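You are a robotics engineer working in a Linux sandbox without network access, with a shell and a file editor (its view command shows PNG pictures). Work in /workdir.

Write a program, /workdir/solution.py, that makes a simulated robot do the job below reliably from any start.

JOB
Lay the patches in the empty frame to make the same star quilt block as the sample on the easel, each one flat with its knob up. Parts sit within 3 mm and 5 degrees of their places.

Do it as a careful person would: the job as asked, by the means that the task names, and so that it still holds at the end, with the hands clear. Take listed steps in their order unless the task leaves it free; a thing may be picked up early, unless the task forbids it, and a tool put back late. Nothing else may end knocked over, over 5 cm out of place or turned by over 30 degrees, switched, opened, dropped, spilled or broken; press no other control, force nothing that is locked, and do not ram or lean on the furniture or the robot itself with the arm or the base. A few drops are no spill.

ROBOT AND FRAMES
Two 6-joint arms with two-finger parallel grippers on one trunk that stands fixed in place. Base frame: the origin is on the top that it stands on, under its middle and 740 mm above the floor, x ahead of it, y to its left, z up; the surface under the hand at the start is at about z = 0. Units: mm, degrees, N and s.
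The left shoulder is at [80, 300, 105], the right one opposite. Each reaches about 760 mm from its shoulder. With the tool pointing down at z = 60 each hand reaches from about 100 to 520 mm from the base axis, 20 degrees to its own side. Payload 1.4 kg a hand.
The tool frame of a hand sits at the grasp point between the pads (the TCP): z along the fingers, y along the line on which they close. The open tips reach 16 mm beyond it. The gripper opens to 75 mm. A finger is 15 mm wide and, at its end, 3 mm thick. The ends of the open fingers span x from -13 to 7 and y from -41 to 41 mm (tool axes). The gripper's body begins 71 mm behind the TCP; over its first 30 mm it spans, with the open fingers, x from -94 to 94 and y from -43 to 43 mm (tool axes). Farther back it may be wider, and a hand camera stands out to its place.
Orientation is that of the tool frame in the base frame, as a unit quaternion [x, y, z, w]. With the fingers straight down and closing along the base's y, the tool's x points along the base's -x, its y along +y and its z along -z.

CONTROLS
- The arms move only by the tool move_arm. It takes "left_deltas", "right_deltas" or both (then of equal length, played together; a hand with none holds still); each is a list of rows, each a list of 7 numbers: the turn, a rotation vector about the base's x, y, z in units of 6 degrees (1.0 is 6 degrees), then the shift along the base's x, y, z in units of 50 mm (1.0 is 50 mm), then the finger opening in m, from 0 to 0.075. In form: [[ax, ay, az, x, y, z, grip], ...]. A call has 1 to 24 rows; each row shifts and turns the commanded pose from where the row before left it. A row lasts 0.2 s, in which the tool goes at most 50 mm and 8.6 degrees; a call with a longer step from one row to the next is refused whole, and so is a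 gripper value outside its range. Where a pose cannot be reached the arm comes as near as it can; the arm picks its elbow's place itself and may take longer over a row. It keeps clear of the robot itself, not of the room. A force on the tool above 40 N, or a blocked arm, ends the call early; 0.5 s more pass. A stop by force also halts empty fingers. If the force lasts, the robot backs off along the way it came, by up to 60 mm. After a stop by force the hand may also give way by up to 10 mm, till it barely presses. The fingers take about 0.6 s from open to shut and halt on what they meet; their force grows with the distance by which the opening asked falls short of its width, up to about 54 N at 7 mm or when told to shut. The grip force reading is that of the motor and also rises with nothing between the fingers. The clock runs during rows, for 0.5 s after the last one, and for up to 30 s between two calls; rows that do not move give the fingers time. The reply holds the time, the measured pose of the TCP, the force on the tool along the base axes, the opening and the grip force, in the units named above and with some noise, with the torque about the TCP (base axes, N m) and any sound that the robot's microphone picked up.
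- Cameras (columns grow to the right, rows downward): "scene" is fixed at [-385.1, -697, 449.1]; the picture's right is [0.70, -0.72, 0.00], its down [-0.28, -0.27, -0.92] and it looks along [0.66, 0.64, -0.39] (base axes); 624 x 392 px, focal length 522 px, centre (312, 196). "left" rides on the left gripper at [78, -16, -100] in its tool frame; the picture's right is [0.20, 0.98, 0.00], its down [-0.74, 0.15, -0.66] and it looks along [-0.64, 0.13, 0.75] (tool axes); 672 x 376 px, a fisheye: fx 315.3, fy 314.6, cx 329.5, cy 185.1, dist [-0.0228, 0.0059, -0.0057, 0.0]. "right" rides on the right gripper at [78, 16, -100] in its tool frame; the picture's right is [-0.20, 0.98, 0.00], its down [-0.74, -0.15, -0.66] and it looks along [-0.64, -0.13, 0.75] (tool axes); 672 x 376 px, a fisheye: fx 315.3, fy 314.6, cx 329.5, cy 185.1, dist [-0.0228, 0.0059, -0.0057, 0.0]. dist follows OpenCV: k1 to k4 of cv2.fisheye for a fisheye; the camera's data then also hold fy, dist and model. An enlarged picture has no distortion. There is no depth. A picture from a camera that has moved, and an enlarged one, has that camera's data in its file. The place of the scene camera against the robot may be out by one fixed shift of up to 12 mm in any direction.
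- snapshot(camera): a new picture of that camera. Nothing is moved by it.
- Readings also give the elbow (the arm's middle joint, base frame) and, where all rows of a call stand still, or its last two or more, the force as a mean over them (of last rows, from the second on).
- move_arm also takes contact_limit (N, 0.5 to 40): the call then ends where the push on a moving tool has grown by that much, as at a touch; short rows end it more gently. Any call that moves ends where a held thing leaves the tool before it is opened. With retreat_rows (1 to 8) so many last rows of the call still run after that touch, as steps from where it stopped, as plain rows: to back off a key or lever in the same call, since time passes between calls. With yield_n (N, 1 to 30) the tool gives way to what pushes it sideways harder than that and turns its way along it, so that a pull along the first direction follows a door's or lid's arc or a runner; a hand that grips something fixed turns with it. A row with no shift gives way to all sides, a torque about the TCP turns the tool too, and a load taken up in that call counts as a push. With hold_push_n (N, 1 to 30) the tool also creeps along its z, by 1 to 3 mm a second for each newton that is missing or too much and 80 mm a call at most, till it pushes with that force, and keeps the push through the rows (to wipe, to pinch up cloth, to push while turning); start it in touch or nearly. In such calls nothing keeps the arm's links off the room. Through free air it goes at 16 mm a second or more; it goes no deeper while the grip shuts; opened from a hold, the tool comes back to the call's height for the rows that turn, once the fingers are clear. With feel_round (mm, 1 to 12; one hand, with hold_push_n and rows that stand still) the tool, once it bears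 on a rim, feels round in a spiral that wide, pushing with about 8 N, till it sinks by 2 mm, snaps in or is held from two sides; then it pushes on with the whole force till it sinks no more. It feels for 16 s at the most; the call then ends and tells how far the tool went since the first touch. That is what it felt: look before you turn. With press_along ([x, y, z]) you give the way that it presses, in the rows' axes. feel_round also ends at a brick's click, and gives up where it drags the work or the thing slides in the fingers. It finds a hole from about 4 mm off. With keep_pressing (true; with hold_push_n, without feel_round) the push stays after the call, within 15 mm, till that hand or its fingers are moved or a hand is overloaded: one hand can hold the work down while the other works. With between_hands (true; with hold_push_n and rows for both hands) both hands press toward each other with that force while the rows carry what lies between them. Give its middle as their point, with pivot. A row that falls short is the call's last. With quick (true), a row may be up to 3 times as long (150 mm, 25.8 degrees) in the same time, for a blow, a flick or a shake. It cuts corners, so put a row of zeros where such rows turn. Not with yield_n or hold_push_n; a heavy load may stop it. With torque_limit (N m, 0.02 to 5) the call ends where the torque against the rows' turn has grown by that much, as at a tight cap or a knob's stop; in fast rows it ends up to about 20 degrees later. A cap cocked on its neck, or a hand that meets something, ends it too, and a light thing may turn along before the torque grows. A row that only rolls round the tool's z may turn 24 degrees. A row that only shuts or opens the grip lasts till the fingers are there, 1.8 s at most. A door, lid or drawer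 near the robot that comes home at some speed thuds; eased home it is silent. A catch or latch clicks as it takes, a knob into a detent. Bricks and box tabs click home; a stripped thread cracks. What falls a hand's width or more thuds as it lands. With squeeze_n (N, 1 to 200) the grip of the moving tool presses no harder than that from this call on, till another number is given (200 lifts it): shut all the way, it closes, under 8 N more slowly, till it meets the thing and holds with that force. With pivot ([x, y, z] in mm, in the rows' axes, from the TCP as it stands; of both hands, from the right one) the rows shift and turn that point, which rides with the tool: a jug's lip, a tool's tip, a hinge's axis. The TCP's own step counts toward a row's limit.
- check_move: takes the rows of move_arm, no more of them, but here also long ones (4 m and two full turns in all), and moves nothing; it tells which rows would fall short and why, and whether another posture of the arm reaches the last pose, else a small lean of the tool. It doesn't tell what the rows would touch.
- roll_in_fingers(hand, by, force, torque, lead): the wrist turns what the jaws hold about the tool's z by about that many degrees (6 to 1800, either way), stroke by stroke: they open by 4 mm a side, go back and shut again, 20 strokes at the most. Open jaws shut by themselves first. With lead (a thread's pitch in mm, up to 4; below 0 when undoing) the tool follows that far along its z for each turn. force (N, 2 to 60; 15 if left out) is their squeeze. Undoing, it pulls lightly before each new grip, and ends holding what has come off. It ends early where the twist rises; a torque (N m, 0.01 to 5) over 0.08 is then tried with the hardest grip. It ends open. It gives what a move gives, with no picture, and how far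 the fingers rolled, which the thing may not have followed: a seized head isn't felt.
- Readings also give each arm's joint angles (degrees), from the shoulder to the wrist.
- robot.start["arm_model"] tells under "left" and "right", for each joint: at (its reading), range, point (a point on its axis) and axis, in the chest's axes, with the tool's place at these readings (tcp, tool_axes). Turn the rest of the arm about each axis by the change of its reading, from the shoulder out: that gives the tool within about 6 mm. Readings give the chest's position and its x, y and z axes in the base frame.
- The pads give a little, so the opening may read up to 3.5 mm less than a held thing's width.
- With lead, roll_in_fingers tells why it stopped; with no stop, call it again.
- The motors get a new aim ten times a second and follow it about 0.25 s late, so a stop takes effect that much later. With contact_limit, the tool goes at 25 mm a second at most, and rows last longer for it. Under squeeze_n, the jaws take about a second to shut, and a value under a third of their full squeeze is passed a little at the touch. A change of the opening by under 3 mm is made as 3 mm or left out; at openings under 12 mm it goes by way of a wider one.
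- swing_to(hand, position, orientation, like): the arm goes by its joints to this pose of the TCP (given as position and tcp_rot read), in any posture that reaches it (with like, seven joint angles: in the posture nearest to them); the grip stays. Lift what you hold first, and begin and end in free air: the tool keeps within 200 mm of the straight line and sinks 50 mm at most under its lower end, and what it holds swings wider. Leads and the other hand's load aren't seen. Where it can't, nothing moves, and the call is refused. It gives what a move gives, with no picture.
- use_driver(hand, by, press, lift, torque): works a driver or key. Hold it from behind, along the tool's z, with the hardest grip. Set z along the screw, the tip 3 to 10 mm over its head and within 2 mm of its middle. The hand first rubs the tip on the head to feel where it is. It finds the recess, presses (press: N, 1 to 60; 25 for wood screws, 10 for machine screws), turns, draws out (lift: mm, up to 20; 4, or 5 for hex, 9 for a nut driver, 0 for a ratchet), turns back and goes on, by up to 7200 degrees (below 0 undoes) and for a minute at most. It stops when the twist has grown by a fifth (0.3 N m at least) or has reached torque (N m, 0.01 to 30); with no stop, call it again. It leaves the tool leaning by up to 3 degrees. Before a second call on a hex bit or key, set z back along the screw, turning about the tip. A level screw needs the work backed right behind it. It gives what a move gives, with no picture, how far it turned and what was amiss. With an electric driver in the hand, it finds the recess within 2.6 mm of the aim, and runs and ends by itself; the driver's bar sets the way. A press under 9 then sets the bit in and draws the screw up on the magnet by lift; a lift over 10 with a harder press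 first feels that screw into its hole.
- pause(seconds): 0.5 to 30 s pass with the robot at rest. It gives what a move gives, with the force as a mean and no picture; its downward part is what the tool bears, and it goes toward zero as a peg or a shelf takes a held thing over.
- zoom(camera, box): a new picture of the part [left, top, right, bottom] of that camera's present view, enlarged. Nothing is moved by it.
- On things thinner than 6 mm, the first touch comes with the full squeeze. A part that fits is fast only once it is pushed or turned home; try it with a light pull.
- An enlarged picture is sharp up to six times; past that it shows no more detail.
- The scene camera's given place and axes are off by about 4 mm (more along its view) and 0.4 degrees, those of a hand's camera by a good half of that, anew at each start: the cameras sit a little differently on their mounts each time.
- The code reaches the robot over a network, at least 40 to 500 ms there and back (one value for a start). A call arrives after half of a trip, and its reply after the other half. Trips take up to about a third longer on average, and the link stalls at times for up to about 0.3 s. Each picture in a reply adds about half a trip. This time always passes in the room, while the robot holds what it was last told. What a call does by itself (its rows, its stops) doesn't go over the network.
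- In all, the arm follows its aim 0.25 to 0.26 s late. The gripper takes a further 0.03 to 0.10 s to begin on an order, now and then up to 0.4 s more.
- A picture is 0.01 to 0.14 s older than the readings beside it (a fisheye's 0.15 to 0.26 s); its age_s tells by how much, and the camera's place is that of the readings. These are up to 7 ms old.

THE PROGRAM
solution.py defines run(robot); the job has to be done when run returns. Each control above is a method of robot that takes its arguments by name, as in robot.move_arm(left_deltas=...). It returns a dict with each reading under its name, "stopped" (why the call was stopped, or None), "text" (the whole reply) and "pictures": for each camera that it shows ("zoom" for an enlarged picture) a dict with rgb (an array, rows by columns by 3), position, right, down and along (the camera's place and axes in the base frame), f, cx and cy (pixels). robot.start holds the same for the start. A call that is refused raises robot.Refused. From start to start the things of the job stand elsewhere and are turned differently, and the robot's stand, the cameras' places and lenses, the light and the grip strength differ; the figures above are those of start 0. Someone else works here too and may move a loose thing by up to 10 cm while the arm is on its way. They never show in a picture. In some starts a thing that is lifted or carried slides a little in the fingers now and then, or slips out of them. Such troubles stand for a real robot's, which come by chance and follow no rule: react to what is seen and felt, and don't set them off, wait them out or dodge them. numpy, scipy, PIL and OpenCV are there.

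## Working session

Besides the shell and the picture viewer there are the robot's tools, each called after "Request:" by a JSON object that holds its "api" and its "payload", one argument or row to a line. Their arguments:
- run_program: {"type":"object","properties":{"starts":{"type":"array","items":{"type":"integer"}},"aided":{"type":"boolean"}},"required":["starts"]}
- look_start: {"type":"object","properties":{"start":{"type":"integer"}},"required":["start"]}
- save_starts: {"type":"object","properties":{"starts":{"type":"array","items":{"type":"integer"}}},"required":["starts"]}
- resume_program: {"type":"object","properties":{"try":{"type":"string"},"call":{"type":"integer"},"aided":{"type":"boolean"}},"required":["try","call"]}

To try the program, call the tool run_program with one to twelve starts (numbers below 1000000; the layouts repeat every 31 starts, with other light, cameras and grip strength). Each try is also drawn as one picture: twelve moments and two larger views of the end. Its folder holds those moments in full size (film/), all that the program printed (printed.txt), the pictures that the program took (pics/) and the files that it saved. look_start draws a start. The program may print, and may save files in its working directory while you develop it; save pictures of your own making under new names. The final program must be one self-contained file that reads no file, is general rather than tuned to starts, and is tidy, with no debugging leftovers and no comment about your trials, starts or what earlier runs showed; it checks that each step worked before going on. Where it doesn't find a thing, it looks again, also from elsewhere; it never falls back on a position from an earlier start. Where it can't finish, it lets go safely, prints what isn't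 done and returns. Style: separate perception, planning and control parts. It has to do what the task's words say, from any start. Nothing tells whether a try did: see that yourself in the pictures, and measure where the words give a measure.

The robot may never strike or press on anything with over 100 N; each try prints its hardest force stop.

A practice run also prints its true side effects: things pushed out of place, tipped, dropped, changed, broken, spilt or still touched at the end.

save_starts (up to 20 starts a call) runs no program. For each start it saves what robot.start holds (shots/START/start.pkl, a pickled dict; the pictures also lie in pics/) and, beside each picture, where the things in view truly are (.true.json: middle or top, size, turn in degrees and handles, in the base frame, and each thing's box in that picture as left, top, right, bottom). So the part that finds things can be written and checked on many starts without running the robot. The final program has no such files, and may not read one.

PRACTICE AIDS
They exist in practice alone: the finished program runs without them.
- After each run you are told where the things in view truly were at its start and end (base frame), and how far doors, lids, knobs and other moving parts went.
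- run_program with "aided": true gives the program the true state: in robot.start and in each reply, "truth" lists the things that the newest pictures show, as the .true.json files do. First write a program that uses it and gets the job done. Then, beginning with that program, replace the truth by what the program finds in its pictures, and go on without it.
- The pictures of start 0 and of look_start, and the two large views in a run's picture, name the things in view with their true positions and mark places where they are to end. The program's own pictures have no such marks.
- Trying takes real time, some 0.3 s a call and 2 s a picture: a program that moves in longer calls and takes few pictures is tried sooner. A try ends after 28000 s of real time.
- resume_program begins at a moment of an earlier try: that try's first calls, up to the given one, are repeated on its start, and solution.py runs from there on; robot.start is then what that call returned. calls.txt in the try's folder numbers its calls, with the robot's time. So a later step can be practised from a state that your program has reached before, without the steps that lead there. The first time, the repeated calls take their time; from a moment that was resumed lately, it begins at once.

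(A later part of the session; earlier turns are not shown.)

```bash
cd /workdir; cat src/g_job.py
```

```text
# ======================================================================================
# The job
# ======================================================================================

# Viewpoints about an arm's own axis: azimuth, radius, height, roll and lean.
SURVEY = [(0, 300, 130, 0, 0), (-15, 370, 120, -70, 0), (-35, 360, 170, 0, 20),
          (-65, 260, 130, -60, 0), (-30, 190, 125, 0, 0), (30, 190, 125, 0, 0),
          (65, 230, 130, 75, 0), (42, 340, 165, 0, 18), (25, 340, 120, 70, 0),
          (5, 330, 190, 0, 22)]
SECOND_SURVEY = [(-20, 380, 130, -20, 15), (-50, 360, 120, 0, 8), (0, 200, 140, 80, 0),
                 (55, 300, 140, -30, 0), (30, 370, 130, 0, 10), (0, 300, 130, -45, 0)]
LOOKS_BEHIND = [(90, 180, 130, 100, 0), (-100, 210, 130, -90, 0)]
SAMPLE_LOOKS = [(azimuth, 400, 215, 0, 58) for azimuth in (-30, -10, 10, 25, 40)]
PARKED = (-50, 210, 130, 0, 0)
# Spots at which to look for a missing patch: radius, then azimuths.
SEARCH_RINGS = {530: (-42, -20, 2, 25), 360: (-70, -35, 0, 35), 190: (-100, -45, 10, 65)}
STAGES = (("corner",), ("large",), ("centre",), ("blue", "green"))
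HOVER = THICKNESS + 3.0
ASLANT = 4.0 * DEG
SLID_FAR = doubt(2.5, 2.5, 6.0, 8.0)
FALLEN_HEIGHTS = np.arange(0, 23, 2.0)
MOST_STEPS, MOST_TROUBLES, MOST_TRIES = 120, 24, 4


class Held:
    """A patch in the fingers, kept in the axes of the hand's camera."""

    def __init__(self, arm, kind, origin):
        self.arm, self.kind, self.origin = arm, kind, origin
        self.in_tool = inverse(arm.pose) @ origin
        self.in_camera, self.pattern = None, None

    def study(self):
        """Measure how it lies in the fingers; until then, only the place of its knob is sure."""
        picture = self.arm.look(NEAR)
        patch = Thing(self.kind, picture.tool @ self.in_tool)
        self.remember(picture, self.measure(picture, patch, doubt(2.0, 1.5, 1.5, 4.0)))

    def tool_for(self, pose):
        return pose @ inverse(self.in_tool)

    def remember(self, picture, patch):
        self.in_camera = inverse(picture.pose) @ patch.pose
        self.in_tool = inverse(picture.tool) @ patch.pose
        self.pattern = pattern_of(picture, patch)
        #D show(picture, patch)

    def measure(self, picture, patch, spread, others=()):
        found = fit(picture, patch, spread, others)
        if support_of(found) < 0.8:
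            wider = fit(picture, patch, SLID_FAR, others)
            if support_of(wider) > min(support_of(found) + 0.25, 0.9):
                found, spread = wider, SLID_FAR
        #D note('inhand', found and (difference(found.pose, patch.pose) * UN, found.support, found.shown))
        if not self.arm.holds or support_of(found) < 0.5:
            raise Trouble(f"the {self.kind} patch is not seen in the hand")
        return Thing(self.kind, with_knob_rim(picture, found, spread))

    def seen_in(self, picture, neighbours=(), resting=False):
        """The patch in a new picture; it is measured anew only if it has slid in the fingers."""
        patch = Thing(self.kind, picture.pose @ self.in_camera)
        self.in_tool = inverse(picture.tool) @ patch.pose
        if has_moved(picture, patch, self.pattern, 0.9 if resting else 0.45):
            patch = self.measure(picture, patch, doubt(0.5, 0.5, 0.7, 1.0), neighbours)
            if not resting:
                self.remember(picture, patch)
        #D show(picture, patch)
        return patch

    def rests_on_floor(self, pose):
        """Correct its depth, which one picture tells least well; the pose is in the frame's axes."""
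        ray = apply(inverse(self.in_camera), np.zeros(3)) - [0, 0, THICKNESS]
        step = pose_of(place=ray / ray[2] * min(FLOOR + 0.6 - pose[2, 3], 0))
        self.in_camera, self.in_tool = self.in_camera @ step, self.in_tool @ step
        return pose @ step


class Job:
    def __init__(self, robot):
        self.arms = [Arm(robot, hand) for hand in HANDS]
        self.planner = Planner(self.arms)
        self.frame, self.loose, self.places, self.bare = None, [], [], None
        self.busy, self.held = None, None
        self.frame_here = None         # the frame's pose as the busy hand first saw it from close by
        self.last_seen = None          # where a patch that has gone missing was last
        self.unfound = 0               # how many patches the last search did not find
        self.inspected = False

    def use(self, arm):
        """Let one arm work, with the other out of its way."""
        if self.busy not in (None, arm):
            self.busy.travel(self.busy.polar(*PARKED))
        self.busy = arm

    def pictures(self, views, box=WIDE):
        """Pictures from these arms' poses; a pose that is not reached is left out."""
        for arm, tool in views:
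            try:
                self.use(arm)
                arm.grip = 20.0
                arm.travel(tool)
            except Trouble:
                continue
            yield arm.look(box)

    def viewpoints(self, table):
        return [(arm, arm.polar(*at)) for arm in self.arms for at in table]

    def laid(self, frame_pose, but=None):
        return [Thing(place.kind, frame_pose @ place.laid) for place in self.places
                if place.laid is not None and place is not but]

    def missing(self):
        known = Counter(patch.kind for patch in self.loose + self.laid(self.frame.pose))
        return list((Counter(COUNTS) - known).elements())

    # ---- looking round ----

    def survey(self):
        pictures = []
        for table in (SURVEY, SECOND_SURVEY):
            pictures += self.pictures(self.viewpoints(table))
            self.frame, self.loose = chart(self.arms, pictures)
            #D note('chart', len(self.loose), self.frame and self.frame.pose[:2, 3], [a.errors[:6] / DEG for a in self.arms]); keep('chart', self.frame, self.loose, [a.errors for a in self.arms], [p.pose for p in pictures])
            if self.frame:
                break
        else:
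            raise Trouble("the empty frame was not found")
        self.frame.pose = flat_pose(*self.frame.pose[:2, 3], wrap(yaw_of(self.frame.pose), np.pi / 2))
        self.bare = bare_table(pictures, self.loose)

    def study_sample(self):
        """Read which colour each point of the star has."""
        views = self.viewpoints(SAMPLE_LOOKS)
        views.sort(key=lambda view: abs(apply(view[1], [0, 0, 230])[1] - self.frame.pose[1, 3]))
        votes = 0
        for picture in self.pictures(views, AHEAD):
            seen = read_sample(picture)
            #D note('sample', (), seen and (seen[0][:3, 3], seen[0][:3, 2], ''.join('?bg'[v] for v, (k, _) in zip(seen[1], star_places()) if not k)))
            if seen:
                votes = votes + seen[1]
                places = [Place(kind or {1: "blue", -1: "green"}.get(np.sign(vote)), pose)
                          for vote, (kind, pose) in zip(votes, star_places())]
                if Counter(place.kind for place in places) == COUNTS:
                    self.places = places
                    self.planner.solids.append(easel_solid(seen[0]))
                    return
        raise Trouble("the sample could not be read")

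    def look_for_patches(self, views):
        """Add the missing patches that lie flat on the table in these views; gives the pictures."""
        pictures = []
        for picture in self.pictures(views):
            pictures.append(picture)
            for sighting in find_patches(picture, tilt=1.0):
                self.add_loose(Thing(sighting.kind, sighting.on_table))
            #D note('search', self.missing())
            if len(self.missing()) <= self.unfound:
                break
        return pictures

    def look_round(self, spot):
        """Look at a spot from all sides; gives a patch that lies there aslant or in the frame."""
        pictures = self.look_for_patches(self.planner.views(spot, 4, 100))
        if len(self.missing()) <= self.unfound:
            return None
        for picture in pictures:
            if np.linalg.norm(spot - self.frame.pose[:2, 3]) < 200:
                with suppress(Trouble):
                    picture.pose = self.frame.pose @ inverse(self.sight_frame(picture)) @ picture.pose
            for patch in self.loose + self.laid(self.frame.pose):
                picture.hide(apply(patch.pose, patch.shape.knob))
        for kind in dict.fromkeys(self.missing()):
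            pose = find_knob(pictures, kind, spot, 130.0, FALLEN_HEIGHTS)
            if pose is not None:
                return Thing(kind, pose)
        return None

    def sweep(self, near):
        """Views of the whole table, beginning near a spot."""
        spots = [arm.polar(azimuth, radius, 0)[:2, 3] for radius, azimuths in SEARCH_RINGS.items()
                 for arm in self.arms for azimuth in azimuths]
        for spot in sorted(spots, key=lambda spot: np.linalg.norm(spot - near)):
            yield from self.planner.views(spot, 1, 100)
        yield from self.viewpoints(LOOKS_BEHIND + SECOND_SURVEY)

    def search(self):
        """Look for missing patches: where one was last, in the frame, then all over the table."""
        middle = self.frame.pose[:2, 3]
        spots = [] if self.last_seen is None else [self.last_seen, middle]
        for spot in spots:
            if fallen := self.look_round(spot):
                self.clear_away(fallen)
                return
            if len(self.missing()) <= self.unfound:
                return
        self.look_for_patches(self.sweep([*spots, middle][0]))
        self.unfound = len(self.missing())

    def add_loose(self, patch):
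        known = any(distance(patch.pose, other.pose) < 22 for other in self.loose)
        if patch.kind in self.missing() and not known and not overlap(patch, self.frame):
            self.loose.append(patch)

    def sight_frame(self, picture, again=False, but=None):
        """The frame's pose as this picture shows it; the pale and bright patches in it help."""
        found, starts = None, [(self.frame.pose, doubt(2.5, 2.5, 0.6, 0.7))]
        if again:
            starts.insert(0, (self.frame_here, doubt(1.0, 1.0, 0.25, 0.25)))
        for pose, spread in starts:
            if support_of(found) < 0.7:
                laid = self.laid(pose, but)
                riders = [patch for patch in laid if patch.shape is not POINT]
                others = [patch for patch in laid if patch.shape is POINT]
                found = max(found, fit(picture, Thing("frame", pose), spread, others, riders),
                            key=support_of)
        #D note('frame', found and (difference(found.pose, self.frame.pose) * UN, found.support, found.shown))
        if support_of(found) < 0.6:
            raise Trouble("the frame is not where it was")
        #D show(picture, Thing('frame', found.pose))
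        if not again:
            self.frame_here = found.pose
        return found.pose

    def measure(self, picture, frame, place):
        """The fit, in the frame's axes, of a laid patch of which the picture shows enough; or None."""
        patch, others = Thing(place.kind, frame @ place.laid), self.laid(frame, place)
        if patch.shape is POINT:
            found = fit_knob(picture, patch)
        else:
            found = fit(picture, patch, doubt(1.0, 0.3, 0.2, 1.5), others)
        if not found or found.shown < 0.5:
            return None
        #D show(picture, Thing(place.kind, found.pose))
        if not looks_like(picture, Thing(place.kind, found.pose), others):
            found.support = 0.0
        found.pose = levelled(inverse(frame) @ found.pose, FLOOR)
        return found

    def inspect(self):
        """Measure the laid patches from several sides; where views disagree, one is not lying flat."""
        seen = {place: [] for place in self.places if place.laid is not None}
        for picture in self.pictures(self.planner.views(self.frame.pose[:2, 3], 5, 100)):
            with suppress(Trouble):
                frame = self.sight_frame(picture)
                for place, fits in seen.items():
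                    if found := self.measure(picture, frame, place):
                        fits.append(found)
        for place, fits in seen.items():
            steps = [difference(found.pose, place.laid) for found in fits if found.support > 0.6]
            #D note('inspect', place.kind, (difference(place.laid, place.pose) * UN)[:2], [((difference(f.pose, place.laid) * UN)[[0, 1, 5]], f.support) for f in fits])
            middle = np.median([*steps, np.zeros(6)], 0)
            agreeing = sum(np.hypot(*(step - middle)[:2]) < 1.3 for step in steps)
            place.laid = nudged(place.laid, middle)
            if len(fits) > 1 and agreeing < len(fits) / 2 and place.tries < MOST_TRIES:
                #D note('UNCLEAR', place.kind, place.pose[:2, 3])
                self.last_seen, place.laid = (self.frame.pose @ place.laid)[:2, 3], None
        self.inspected = True
        #D note('BLOCK', [(difference(p.laid, p.pose) * UN)[:2] for p in seen if p.laid is not None]); keep('block', [(p.kind, p.pose, p.laid) for p in self.places])

    # ---- taking and carrying ----

    def reach_over(self, move):
        self.use(move.arm)
        move.arm.grip = OPEN
        move.arm.travel(raised(move.patch.pose @ move.grip, APPROACH))
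        self.last_seen = move.patch.pose[:2, 3]

    def pinch(self, move, pose):
        """Grip the knob of the patch that lies at this pose, and lift it."""
        arm = move.arm
        arm.settle(raised(pose @ move.grip, 16), 2.0)
        arm.come_down(pose @ move.grip, 16)
        held = Held(arm, move.patch.kind, pose)
        if inverse(held.in_tool)[2, 3] > move.grip[2, 3] + 6:
            raise Trouble("the fingers do not get down beside the knob")
        arm.set_grip(0.0)
        if not arm.holds:
            raise Trouble("the fingers missed the knob")
        self.held = held
        arm.rise(14)

    def take(self, move):
        """Take a patch that lies flat on the table, after a close look, and measure it in the hand."""
        patch = move.patch
        self.reach_over(move)
        self.loose.remove(patch)
        picture = move.arm.look(NEAR)
        ray = patch.pose[:3, 3] - picture.eye
        found = max((fit(picture, patch, doubt(3.5, 2.0, 0.8, 4.0, ray, depth)) for depth in (7, 0)),
                    key=support_of)
        #D note('pick', found and (difference(found.pose, patch.pose) * UN, found.support, found.shown))
        if support_of(found) < 0.7 or not looks_like(picture, Thing(patch.kind, found.pose)):
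            raise Trouble(f"the {patch.kind} patch is not where it was")
        #D show(picture, Thing(patch.kind, found.pose))
        self.pinch(move, levelled(found.pose, found.pose[2, 3]))
        self.held.study()

    def clear_away(self, patch):
        """Carry a patch that lies amiss to a free spot on the table, going by its knob alone."""
        self.last_seen = patch.pose[:2, 3]
        move = self.best_move([patch], [])
        if move is None:
            raise Trouble(f"a {patch.kind} patch lies out of reach")
        #D note('MOVE', patch.kind, move.arm.hand, move.cost, patch.pose[:2, 3], move.goal[:2, 3], 'relay CLEAR', 'lean', np.arcsin(-move.grip[2, 0]) / DEG)
        self.reach_over(move)
        picture = move.arm.look(MIDDLE)
        if overlap(patch, self.frame):
            pose = self.sight_frame(picture) @ inverse(self.frame.pose) @ patch.pose
        else:
            pose = find_knob([picture], patch.kind, self.last_seen, 20.0, [patch.pose[2, 3]])
        if pose is None:
            raise Trouble(f"the {patch.kind} patch is not where it was")
        self.inspected = False
        self.pinch(move, raised(pose, 1.5))
        self.set_aside(raised(move.goal, 1.5))

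    def let_go(self):
        arm, self.held = self.busy, None
        arm.set_grip(OPEN - 3)
        arm.rise(26)

    def set_aside(self, pose):
        """Put the held patch down on the table; one that was not measured is then looked for."""
        held, arm = self.held, self.held.arm
        arm.travel(held.tool_for(raised(pose, 16)))
        if not arm.holds:
            raise Trouble(f"the {held.kind} patch has slipped out")
        if measured := held.pattern is not None:
            with suppress(Trouble):
                held.seen_in(arm.look(NEAR))
        arm.settle(held.tool_for(raised(pose, 12)), 2.5)
        arm.come_down(held.tool_for(pose), 12, press=2.5)
        if measured:
            self.loose.append(Thing(held.kind, levelled(arm.pose @ held.in_tool, pose[2, 3])))
        self.last_seen = pose[:2, 3]
        self.let_go()

    # ---- laying ----

    def glance(self, again=True, resting=False):
        """The frame's pose, and the held patch in the frame's axes."""
        picture = self.held.arm.look(MIDDLE)
        patch = self.held.seen_in(picture, self.laid(self.frame_here) if resting else (), resting)
        picture.hide(apply(patch.pose, np.vstack([patch.shape.corners, patch.shape.knob])))
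        frame = self.sight_frame(picture, again)
        return frame, inverse(frame) @ patch.pose

    def line_up(self, pose, frame):
        """Bring the held patch to a pose in free air over the frame; gives what glance gives."""
        for attempt in range(6):
            self.held.arm.settle(self.held.tool_for(frame @ pose), 0.7)
            frame, now = self.glance()
            #D note('hover', difference(pose, now) * UN)
            if size_of(difference(pose, now)) < 0.8 + 0.1 * attempt:
                break
        return frame, now

    def seat(self, place, goal):
        """Lower the held patch till it rests on the floor at its place; gives its pose there."""
        arm, outward = self.held.arm, place.outward
        entry = roomiest(Thing(place.kind, shifted(goal, -1.3 * outward)), self.laid(np.eye(4)))
        target = shifted(goal, 0.9 * outward) if outward.any() else entry
        #D note('entry', difference(entry, goal) * UN, min([9] + [gap_between(footprint(Thing(place.kind, entry)), footprint(o)) for o in self.laid(np.eye(4))]))
        arm.travel(self.held.tool_for(self.frame.pose @ raised(entry, 26)))
        frame, now = self.glance(again=False)
        allowed, over, blocked, deeper = 1.5 if SHAPES[place.kind] is POINT else 1.0, entry, 0, 0.0
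        for attempt in range(8):
            frame, above = self.line_up(raised(over, HOVER), frame)
            push = frame[:3, :3] @ outward * (7 + min(attempt, 3))
            arm.set_down(above[2, 3] - FLOOR + deeper, push)
            frame, now = self.glance(resting=True)
            #D note('down', difference(now, target) * UN)
            if now[2, 3] > FLOOR + 3.5 or tilt_of(now) > ASLANT:
                # It rests on a neighbour or a rail: go the way that it tips, or else try round about.
                tipped, blocked = np.r_[(now - above)[:2, 2], 0], blocked + 1
                if blocked == MOST_TRIES:
                    break
                if now[2, 3] < RAIL_TOP + 1:
                    deeper += 2.0
                if np.linalg.norm(tipped) > 2 * DEG:
                    over = shifted(over, 0.7 * tipped / np.linalg.norm(tipped))
                else:
                    over = shifted(entry, 0.9 * rot([0, 0, 120 * DEG * blocked])[0] - 0.9 * outward)
            else:
                now = self.held.rests_on_floor(now)
                miss = difference(target, now)
                if np.hypot(*miss[:2]) < allowed and abs(miss[5]) < 2 * DEG:
                    return levelled(now, FLOOR)
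                over = shifted(over, 0.4 * miss[:3] * [1, 1, 0] * (outward == 0))
                allowed = min(allowed + 0.25, 2.0)
            arm.rise(14)
        raise Trouble(f"the {place.kind} patch does not go in")

    def lay(self, place, goal):
        """Seat the held patch, let go of it, and see that it has stayed and shifted no other."""
        arm, self.inspected = self.held.arm, False
        place.laid, place.tries = self.seat(place, goal), place.tries + 1
        self.let_go()
        picture, stayed = arm.look(MIDDLE), False
        frame = self.sight_frame(picture, again=True, but=place)
        for other in self.places:
            if other is place or other.laid is not None and SHAPES[other.kind] is not POINT:
                found = self.measure(picture, frame, other)
                #D other is place and note('laid', found and (difference(found.pose, place.laid) * UN, found.support, found.shown))
                if support_of(found) > (0.65 if other is place else 0.85):
                    if other is not place or (stayed := distance(found.pose, place.laid) < 2.0):
                        other.laid = found.pose
        if not stayed:
            self.inspect()

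    # ---- the order of work ----

    def spots(self, kind):
        return free_spots(self.bare, self.arms, [self.frame, *self.loose], kind)

    def best_move(self, patches, places):
        """The best move for one of these patches whose grip the controller can get to, or None."""
        for _ in range(40):
            move = self.planner.choose(self.frame, patches, places, self.spots)
            if move is None:
                break
            self.use(move.arm)
            if move.arm.can_reach(move.patch.pose @ move.grip):
                return move
            self.planner.avoid(move.arm, move.patch.pose @ move.grip)
        return None

    def next_move(self):
        for kinds in STAGES:
            patches = [patch for patch in self.loose if patch.kind in kinds]
            places = [place for place in self.places if place.kind in kinds and place.laid is None]
            if move := self.best_move(patches, places):
                return move
        return None

    def step(self):
        """Do the next thing; gives False when nothing is left that can be done."""
        off = [place for place in self.places if place.laid is not None
               and place.tries < MOST_TRIES and place.is_off(2.4, 3.5)]
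        self.unfound = min(self.unfound, len(self.missing()))
        if len(self.missing()) > self.unfound:
            self.search()
        elif off:
            #D note('OFF', off[0].kind, difference(off[0].laid, off[0].pose) * UN)
            patch, off[0].laid = Thing(off[0].kind, self.frame.pose @ off[0].laid), None
            self.clear_away(patch)
        elif move := self.next_move():
            #D note('MOVE', move.patch.kind, move.arm.hand, move.cost, move.patch.pose[:2, 3], move.goal[:2, 3], 'lay' if move.place else 'relay', 'lean', np.arcsin(-move.grip[2, 0]) / DEG)
            self.take(move)
            if move.place:
                self.lay(move.place, move.goal)
            else:
                self.set_aside(move.goal)
        elif not self.inspected:
            self.inspect()
            self.unfound = 0
        else:
            return False
        return True

    def recover(self):
        """After a trouble: put down what is held, and get the empty hand clear."""
        arm, held = self.busy, self.held
        if held:
            self.last_seen = (arm.pose @ held.in_tool)[:2, 3]
            arm.rise(14)
        if held and arm.holds:
            pose = self.planner.parking(arm, arm.pose, inverse(held.in_tool), self.spots(held.kind))
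            self.set_aside(held.origin if pose is None else pose)
        else:
            self.let_go()

    def work(self):
        self.survey()
        self.study_sample()
        troubles, troubled = 0, False
        for _ in range(MOST_STEPS):
            try:
                if troubled:
                    self.recover()
                troubled = False
                if not self.step():
                    return
            except Trouble as trouble:
                #D note('TROUBLE', trouble)
                troubles, troubled = troubles + 1, True
                if troubles == MOST_TROUBLES:
                    raise
                self.planner.avoid(self.busy, self.busy.goal)

    def withdraw(self):
        """Put down what is still held, and park the arm that has been at work."""
        for _ in range(MOST_TRIES):
            try:
                if self.held:
                    self.recover()
                self.use(None)
                return
            except Trouble:
                self.planner.avoid(self.busy, self.busy.goal)

    def left_undone(self):
        """A line for each place that is empty or whose patch is not within the tolerance."""
        for place in self.places:
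            if place.laid is None:
                yield f"a {place.kind} patch is not in the frame"
            elif place.is_off(3.0, 5.0):
                yield f"a {place.kind} patch does not sit right"


def run(robot):
    #D robot = record(robot)
    job = Job(robot)
    try:
        job.work()
    except Trouble as trouble:
        print(f"Not done: {trouble}.")
    job.withdraw()
    for line in job.left_undone():
        print(f"Not done: {line}.")
    #D finish(); print('laid', sum(p.laid is not None for p in job.places), 'worst', max([0] + [round(distance(p.laid, p.pose), 1) for p in job.places if p.laid is not None]))
```

```bash
cd /workdir; cat src/a_base.py src/b_things.py
```

```text
"""Lay the quilt patches in the empty frame so that they match the sample on the easel.

The hand cameras survey the table, which also calibrates both arms. Each patch is then taken by
its knob, measured in the hand, lined up with its place by sight and lowered. The outer ring goes
in first, against the frame's walls, which leaves the widest gap for the centre.

Parts: geometry, perception, planning, control, the job. Lengths are in mm; poses are 4 x 4.
"""
import itertools
from collections import Counter
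from contextlib import suppress
from dataclasses import dataclass

import cv2
import numpy as np
from scipy.spatial.transform import Rotation

# ======================================================================================
# Geometry
# ======================================================================================

DEG = np.pi / 180
HANDS = ("left", "right")
TOOL_DOWN = np.diag([-1.0, 1.0, -1.0])


def rot(vector):
    return cv2.Rodrigues(np.asarray(vector, float))[0]


def rot_vector(matrix):
    return Rotation.from_matrix(matrix).as_rotvec()


def pose_of(turn=None, place=(0, 0, 0)):
    pose = np.eye(4)
    if turn is not None:
        pose[:3, :3] = turn
    pose[:3, 3] = place
    return pose


def flat_pose(x, y, yaw, z=0.0):
    return pose_of(rot([0, 0, yaw]), (x, y, z))


def inverse(pose):
    return pose_of(pose[:3, :3].T, -pose[:3, :3].T @ pose[:3, 3])


def apply(pose, points):
    return np.asarray(points, float) @ pose[:3, :3].T + pose[:3, 3]


def shifted(pose, by):
    return pose_of(pose[:3, :3], pose[:3, 3] + by)


def raised(pose, by):
    return shifted(pose, (0, 0, by))


def nudged(pose, step):
    """The pose shifted by step[:3] and turned about its own origin by step[3:] (outer axes)."""
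    return pose_of(rot(step[3:]) @ pose[:3, :3], pose[:3, 3] + step[:3])


def difference(pose, other):
    """The step that nudges other onto pose."""
    return np.r_[pose[:3, 3] - other[:3, 3], rot_vector(pose[:3, :3] @ other[:3, :3].T)]


def wrap(angle, period=2 * np.pi):
    return (angle + period / 2) % period - period / 2


def yaw_of(pose):
    return np.arctan2(pose[1, 0] - pose[0, 1], pose[0, 0] + pose[1, 1])


def tilt_of(pose):
    return np.arccos(np.clip(pose[2, 2], -1, 1))


def levelled(pose, z):
    return flat_pose(pose[0, 3], pose[1, 3], yaw_of(pose), z)


def distance(pose, other):
    return float(np.hypot(*(pose[:2, 3] - other[:2, 3])))


def tool_turn(yaw, lean=0.0):
    """Fingers down, camera looking along yaw, fingertips swung that way by lean."""
    return rot([0, 0, yaw]) @ rot([0, -lean, 0]) @ TOOL_DOWN


class Kinematics:
    """One arm's joints, and how the true hand differs from what its motors read."""

    JOINTS = [0, 1, 3, 4, 5, 6]
    SQUARE = np.array([0, 0, 90, 0, 90, 0]) * DEG
    # Expected errors: joint zeros, sag of the pitch joints, camera shift and turn, tilt of the mount.
    ERROR_SIZES = np.r_[np.array([1, 1.5, 1.5, 2.5, 2.5, 2.5]) * DEG, [0.4 * DEG] * 4,
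                        [2.0] * 3, [0.3 * DEG] * 3, 0.3 * DEG, 1.5 * DEG]

    def __init__(self, start, hand):
        model, chest = start["arm_model"][hand], np.array(start["chest position"])
        self.known = np.array(model["at"])[self.JOINTS] * DEG
        self.limits = np.array(model["range"])[self.JOINTS] * DEG
        self.points = np.array(model["point"])[self.JOINTS] + chest
        axes = np.array(model["axis"])[self.JOINTS]
        self.axes = axes / np.linalg.norm(axes, axis=1)[:, None]
        turn = Rotation.from_matrix(np.array(model["tool_axes"]).T).as_matrix()
        self.tool = pose_of(turn, np.array(model["tcp"]) + chest)
        self.errors = np.zeros(len(self.ERROR_SIZES))

        tool, points, axes = self.chain(self.SQUARE)
        self.base, self.inward = points[0, :2], -np.sign(points[0, 1])
        self.signs = np.sign(axes[range(6), [2, 1, 1, 1, 2, 0]])
        wrist = np.r_[points[4, 0], points[5, 1:]]
        self.square_turn = tool[:3, :3]
        self.wrist_in_tool = apply(inverse(tool), wrist)
        self.shoulder = np.array([points[1, 0] - self.base[0], points[1, 2]])
        self.upper_arm = points[2, 2] - points[1, 2]
        self.forearm = (points[3] - points[2])[::2]
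        self.wrist_link = wrist[0] - points[3, 0]

    def chain(self, joints):
        """The tool's pose, and a point on each joint's axis with that axis."""
        link, points, axes = np.eye(4), [], []
        for point, axis, angle in zip(self.points, self.axes, joints - self.known):
            points.append(apply(link, point))
            axes.append(link[:3, :3] @ axis)
            turn = rot(axis * angle)
            link = link @ pose_of(turn, point - turn @ point)
        return link @ self.tool, np.array(points), np.array(axes)

    def solve(self, tool):
        """The joint angles for poses, elbow up; beyond reach the elbow comes out straight."""
        x, y, z = np.moveaxis(tool[..., :3, :3] @ self.wrist_in_tool + tool[..., :3, 3], -1, 0)
        x, y = x - self.base[0], y - self.base[1]
        azimuth = np.arctan2(y, x)
        m = np.moveaxis(tool[..., :3, :3] @ self.square_turn.T, (-2, -1), (0, 1))
        radial = np.cos(azimuth) * m[0] + np.sin(azimuth) * m[1]
        across = np.cos(azimuth) * m[1] - np.sin(azimuth) * m[0]
        pitch, swing = np.arctan2(-m[2, 0], radial[0]), np.arcsin(np.clip(across[0], -1, 1))
        roll = np.arctan2(-across[2], across[1])
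        ahead = np.hypot(x, y) - self.wrist_link * np.cos(pitch) - self.shoulder[0]
        up = z + self.wrist_link * np.sin(pitch) - self.shoulder[1]
        first, second = self.upper_arm, np.hypot(*self.forearm)
        cosine = (ahead ** 2 + up ** 2 - first ** 2 - second ** 2) / (2 * first * second)
        bend = np.arccos(np.clip(cosine, -1, 1))
        shoulder = np.arctan2(ahead, up) - np.arctan2(second * np.sin(bend),
                                                      first + second * np.cos(bend))
        elbow = bend - np.arctan2(*self.forearm)
        angles = np.stack([azimuth, shoulder, elbow, pitch - shoulder - elbow, swing, roll], -1)
        return self.SQUARE + self.signs * angles

    def room(self, joints):
        """How far the tightest joint is from its end, or the elbow from straight."""
        straight = joints[..., 2] - self.SQUARE[2] + np.arctan2(*self.forearm) - 15 * DEG
        ends = np.minimum(joints - self.limits[:, 0], self.limits[:, 1] - joints)
        return np.minimum(ends.min(-1), straight)

    def offsets(self, joints, errors):
        """True minus read joint angles: fixed zeros, and sag that grows with each load's lever."""
        upper = joints[1]
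        fore = upper + joints[2] - np.pi / 2
        hand = np.cos(fore + joints[3])
        sag = errors[6:10]
        return errors[:6] + [0, sag[0] * np.sin(upper) + sag[1] * np.cos(fore),
                             sag[2] * np.cos(fore), sag[3] * hand, 0, 0]

    def mount(self, errors):
        """The tilt of the whole arm about its foot."""
        foot = flat_pose(*self.base, 0)
        return foot @ pose_of(rot([*errors[16:], 0])) @ inverse(foot)

    def correction(self, joints, errors=None):
        """What takes a pose as read at these joint angles to the true one."""
        errors = self.errors if errors is None else errors
        true = self.mount(errors) @ self.chain(joints + self.offsets(joints, errors))[0]
        return true @ inverse(self.chain(joints)[0])

    def camera_pose(self, joints, read, errors=None):
        errors = self.errors if errors is None else errors
        return self.correction(joints, errors) @ read @ pose_of(rot(errors[13:16]), errors[10:13])

    def true_joints(self, tool):
        return self.solve(inverse(self.mount(self.errors)) @ tool)

    def reading_for(self, tool):
        """What the motors read when the hand truly has this pose."""
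        joints = self.true_joints(tool)
        return inverse(self.correction(joints - self.offsets(joints, self.errors))) @ tool

    def polar(self, azimuth, radius, z, roll=0.0, lean=0.0):
        """A tool pose about the arm's own axis; angles in degrees, positive toward the other arm."""
        inward = self.inward * DEG
        x, y = self.base + radius * np.array([np.cos(azimuth * inward), np.sin(azimuth * inward)])
        return pose_of(tool_turn((azimuth + roll) * inward, lean * DEG), (x, y, z))

    def to_polar(self, tool):
        """Azimuth, radius, height, roll about the vertical and the lean that is left."""
        out = tool[:2, 3] - self.base
        azimuth = np.arctan2(out[1], out[0])
        turn = rot([0, 0, -azimuth]) @ tool[:3, :3] @ TOOL_DOWN
        roll = yaw_of(turn)
        lean = rot_vector(turn @ rot([0, 0, -roll]))
        return np.r_[azimuth, np.hypot(*out), tool[2, 3], roll, lean[:2]]

    def from_polar(self, values):
        azimuth, radius, z, roll = values[:4]
        turn = rot([0, 0, azimuth]) @ rot(np.r_[values[4:], 0]) @ rot([0, 0, roll]) @ TOOL_DOWN
        x, y = self.base + radius * np.array([np.cos(azimuth), np.sin(azimuth)])
        return pose_of(turn, (x, y, z))

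    def eased(self, reading):
        """The pose with the least extra tilt that brings it within reach, or else the joints' end."""
        joints, margin = self.solve(reading), 1.5 * DEG
        axis = np.r_[0, 0, 0, np.sin(joints[0]), -np.cos(joints[0]), 0]
        for tilt in sorted(np.arange(-20, 40, 0.5) * DEG, key=abs):
            if self.room(self.solve(nudged(reading, tilt * axis))) > margin:
                return nudged(reading, tilt * axis)
        within = np.clip(joints, *(self.limits + [margin, -margin]).T)
        return self.chain(within)[0] @ inverse(self.chain(joints)[0]) @ reading

# ======================================================================================
# The things
# ======================================================================================

CELL = 45.0
THICKNESS = 8.0
KNOB_RADIUS, KNOB_MIDDLE, KNOB_TOP = 6.0, 15.0, 22.0
KNOB_RIM = 4.55            # how far from its axis the rounded top of a held knob is seen to end
FLOOR, RAIL_TOP = 8.0, 14.0
INNER, OUTER = 90.5, 108.5


def square(half):
    return half * np.array([[-1.0, -1.0], [1.0, -1.0], [1.0, 1.0], [-1.0, 1.0]])


def circle(radius, count=12):
    angles = np.arange(count) * 2 * np.pi / count
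    return radius * np.c_[np.cos(angles), np.sin(angles)]


def at_height(points, z):
    return np.c_[points, np.full(len(points), z)]


def sides(outline):
    """Start, end and outward normal of each side of an anticlockwise outline."""
    ends = np.roll(outline, -1, axis=0)
    along = ends - outline
    return outline, ends, along[:, ::-1] * [1, -1] / np.linalg.norm(along, axis=1)[:, None]


def outside_by(outline, points):
    """How far points lie beyond the sides of a convex outline (below zero: inside)."""
    starts, _, normals = sides(outline)
    return (points[:, :2] @ normals.T - (starts * normals).sum(1)).max(1)


def prism(outline, bottom, top):
    """An upright convex solid as half-spaces (normal, offset)."""
    starts, _, normals = sides(outline)
    walls = np.c_[normals, np.zeros(len(normals)), (starts * normals).sum(1)]
    return np.vstack([walls, [0, 0, 1, top], [0, 0, -1, -bottom]])


def grid(half, step):
    line = np.arange(-half, half + step / 2, step)
    return np.stack(np.meshgrid(line, line), -1).reshape(-1, 2)


class PatchShape:
    """A flat piece; its origin is on its underside, under the knob."""

    def __init__(self, outline, symmetry):
        self.outline = np.array(outline, float)
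        self.period = 2 * np.pi / symmetry
        self.radius = np.linalg.norm(self.outline, axis=1).max()
        self.top, self.rounding = THICKNESS, 0.5
        self.walls = [(*side, 0.0) for side in zip(*sides(self.outline))]
        self.solids = [prism(self.outline, 0.3, THICKNESS - 0.3),
                       prism(circle(KNOB_RADIUS + 1.0), THICKNESS, KNOB_TOP + 1.0)]
        self.corners = np.vstack([at_height(self.outline, 0), at_height(self.outline, THICKNESS)])
        self.knob = np.vstack([at_height(circle(KNOB_RADIUS), z) for z in (THICKNESS, KNOB_TOP)])
        points = grid(self.radius, self.radius / 14)
        self.face = at_height(points[outside_by(self.outline, points) < -2.5], THICKNESS)


class FrameShape:
    """Four rails round a floor; its origin is on the table, under its middle."""

    def __init__(self):
        self.period = np.pi / 2
        self.radius = OUTER * np.sqrt(2)
        self.top, self.rounding = RAIL_TOP, 0.6
        self.outline = square(OUTER)
        self.walls = [(*side, 0.0) for side in zip(*sides(square(OUTER)))]
        self.walls += [(*side, FLOOR) for side in zip(*sides(square(INNER)[::-1]))]
        rail = np.array([[INNER, -OUTER], [OUTER, -OUTER], [OUTER, OUTER], [INNER, OUTER]])
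        turns = [rot([0, 0, k * np.pi / 2])[:2, :2] for k in range(4)]
        self.solids = [prism(rail @ turn.T, 0.3, RAIL_TOP - 0.3) for turn in turns]
        along = np.linspace(-OUTER + 8, OUTER - 8, 45)
        across = (INNER + OUTER) / 2 + np.resize([-5, 0, 5], len(along))
        self.face = at_height(np.vstack([np.c_[across, along] @ turn.T for turn in turns]), RAIL_TOP)


POINT = PatchShape([[-12.68, -12.68], [30.61, -12.68], [-12.68, 30.61]], 1)
SHAPES = {"centre": PatchShape(square(44.5), 4),
          "corner": PatchShape(square(22.0), 4),
          "large": PatchShape([[-43.79, -18.14], [43.79, -18.14], [0.0, 25.65]], 1),
          "blue": POINT, "green": POINT, "frame": FrameShape()}
COUNTS = {"centre": 1, "corner": 4, "large": 4, "blue": 4, "green": 4}


def star_places():
    """The kind and the pose in the frame of each patch of the block; None for a star's point."""
    middle = 1.5 * CELL
    places = [("centre", flat_pose(0, 0, 0, FLOOR))]
    for side in range(4):
        turn = flat_pose(0, 0, side * np.pi / 2, FLOOR)
        inset = 13.18
        places += [("corner", turn @ flat_pose(middle, middle, 0)),
                   ("large", turn @ flat_pose(2 * CELL - 18.64, 0, np.pi / 2)),
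                   (None, turn @ flat_pose(CELL + inset, inset - CELL, 0)),
                   (None, turn @ flat_pose(CELL + inset, CELL - inset, -np.pi / 2))]
    return places


# The hand in tool axes: a finger's tip and root (y counted from its pad), and the gripper's body.
FINGER = (np.array([[8, 0, 16], [8, 4, 16], [-3, -0.5, 16], [-3, 4, 16], [-17, -0.5, 5],
                    [8, 9, -12], [8, 0, -12], [-26, -0.5, -12]]),
          np.array([[8, 6, -2], [8, 0, -2], [-20, -0.5, -2], [8, 28, -50], [8, 28, -72],
                    [8, 0, -72], [-46, -0.5, -40], [-30, 24, -60]]))
HAND_BODY = np.array([[x, y, z] for x, z in ((-30, -66), (12, -66), (12, -125)) for y in (-50, 50)])


@dataclass(eq=False)
class Thing:
    kind: str
    pose: np.ndarray

    @property
    def shape(self):
        return SHAPES[self.kind]
```

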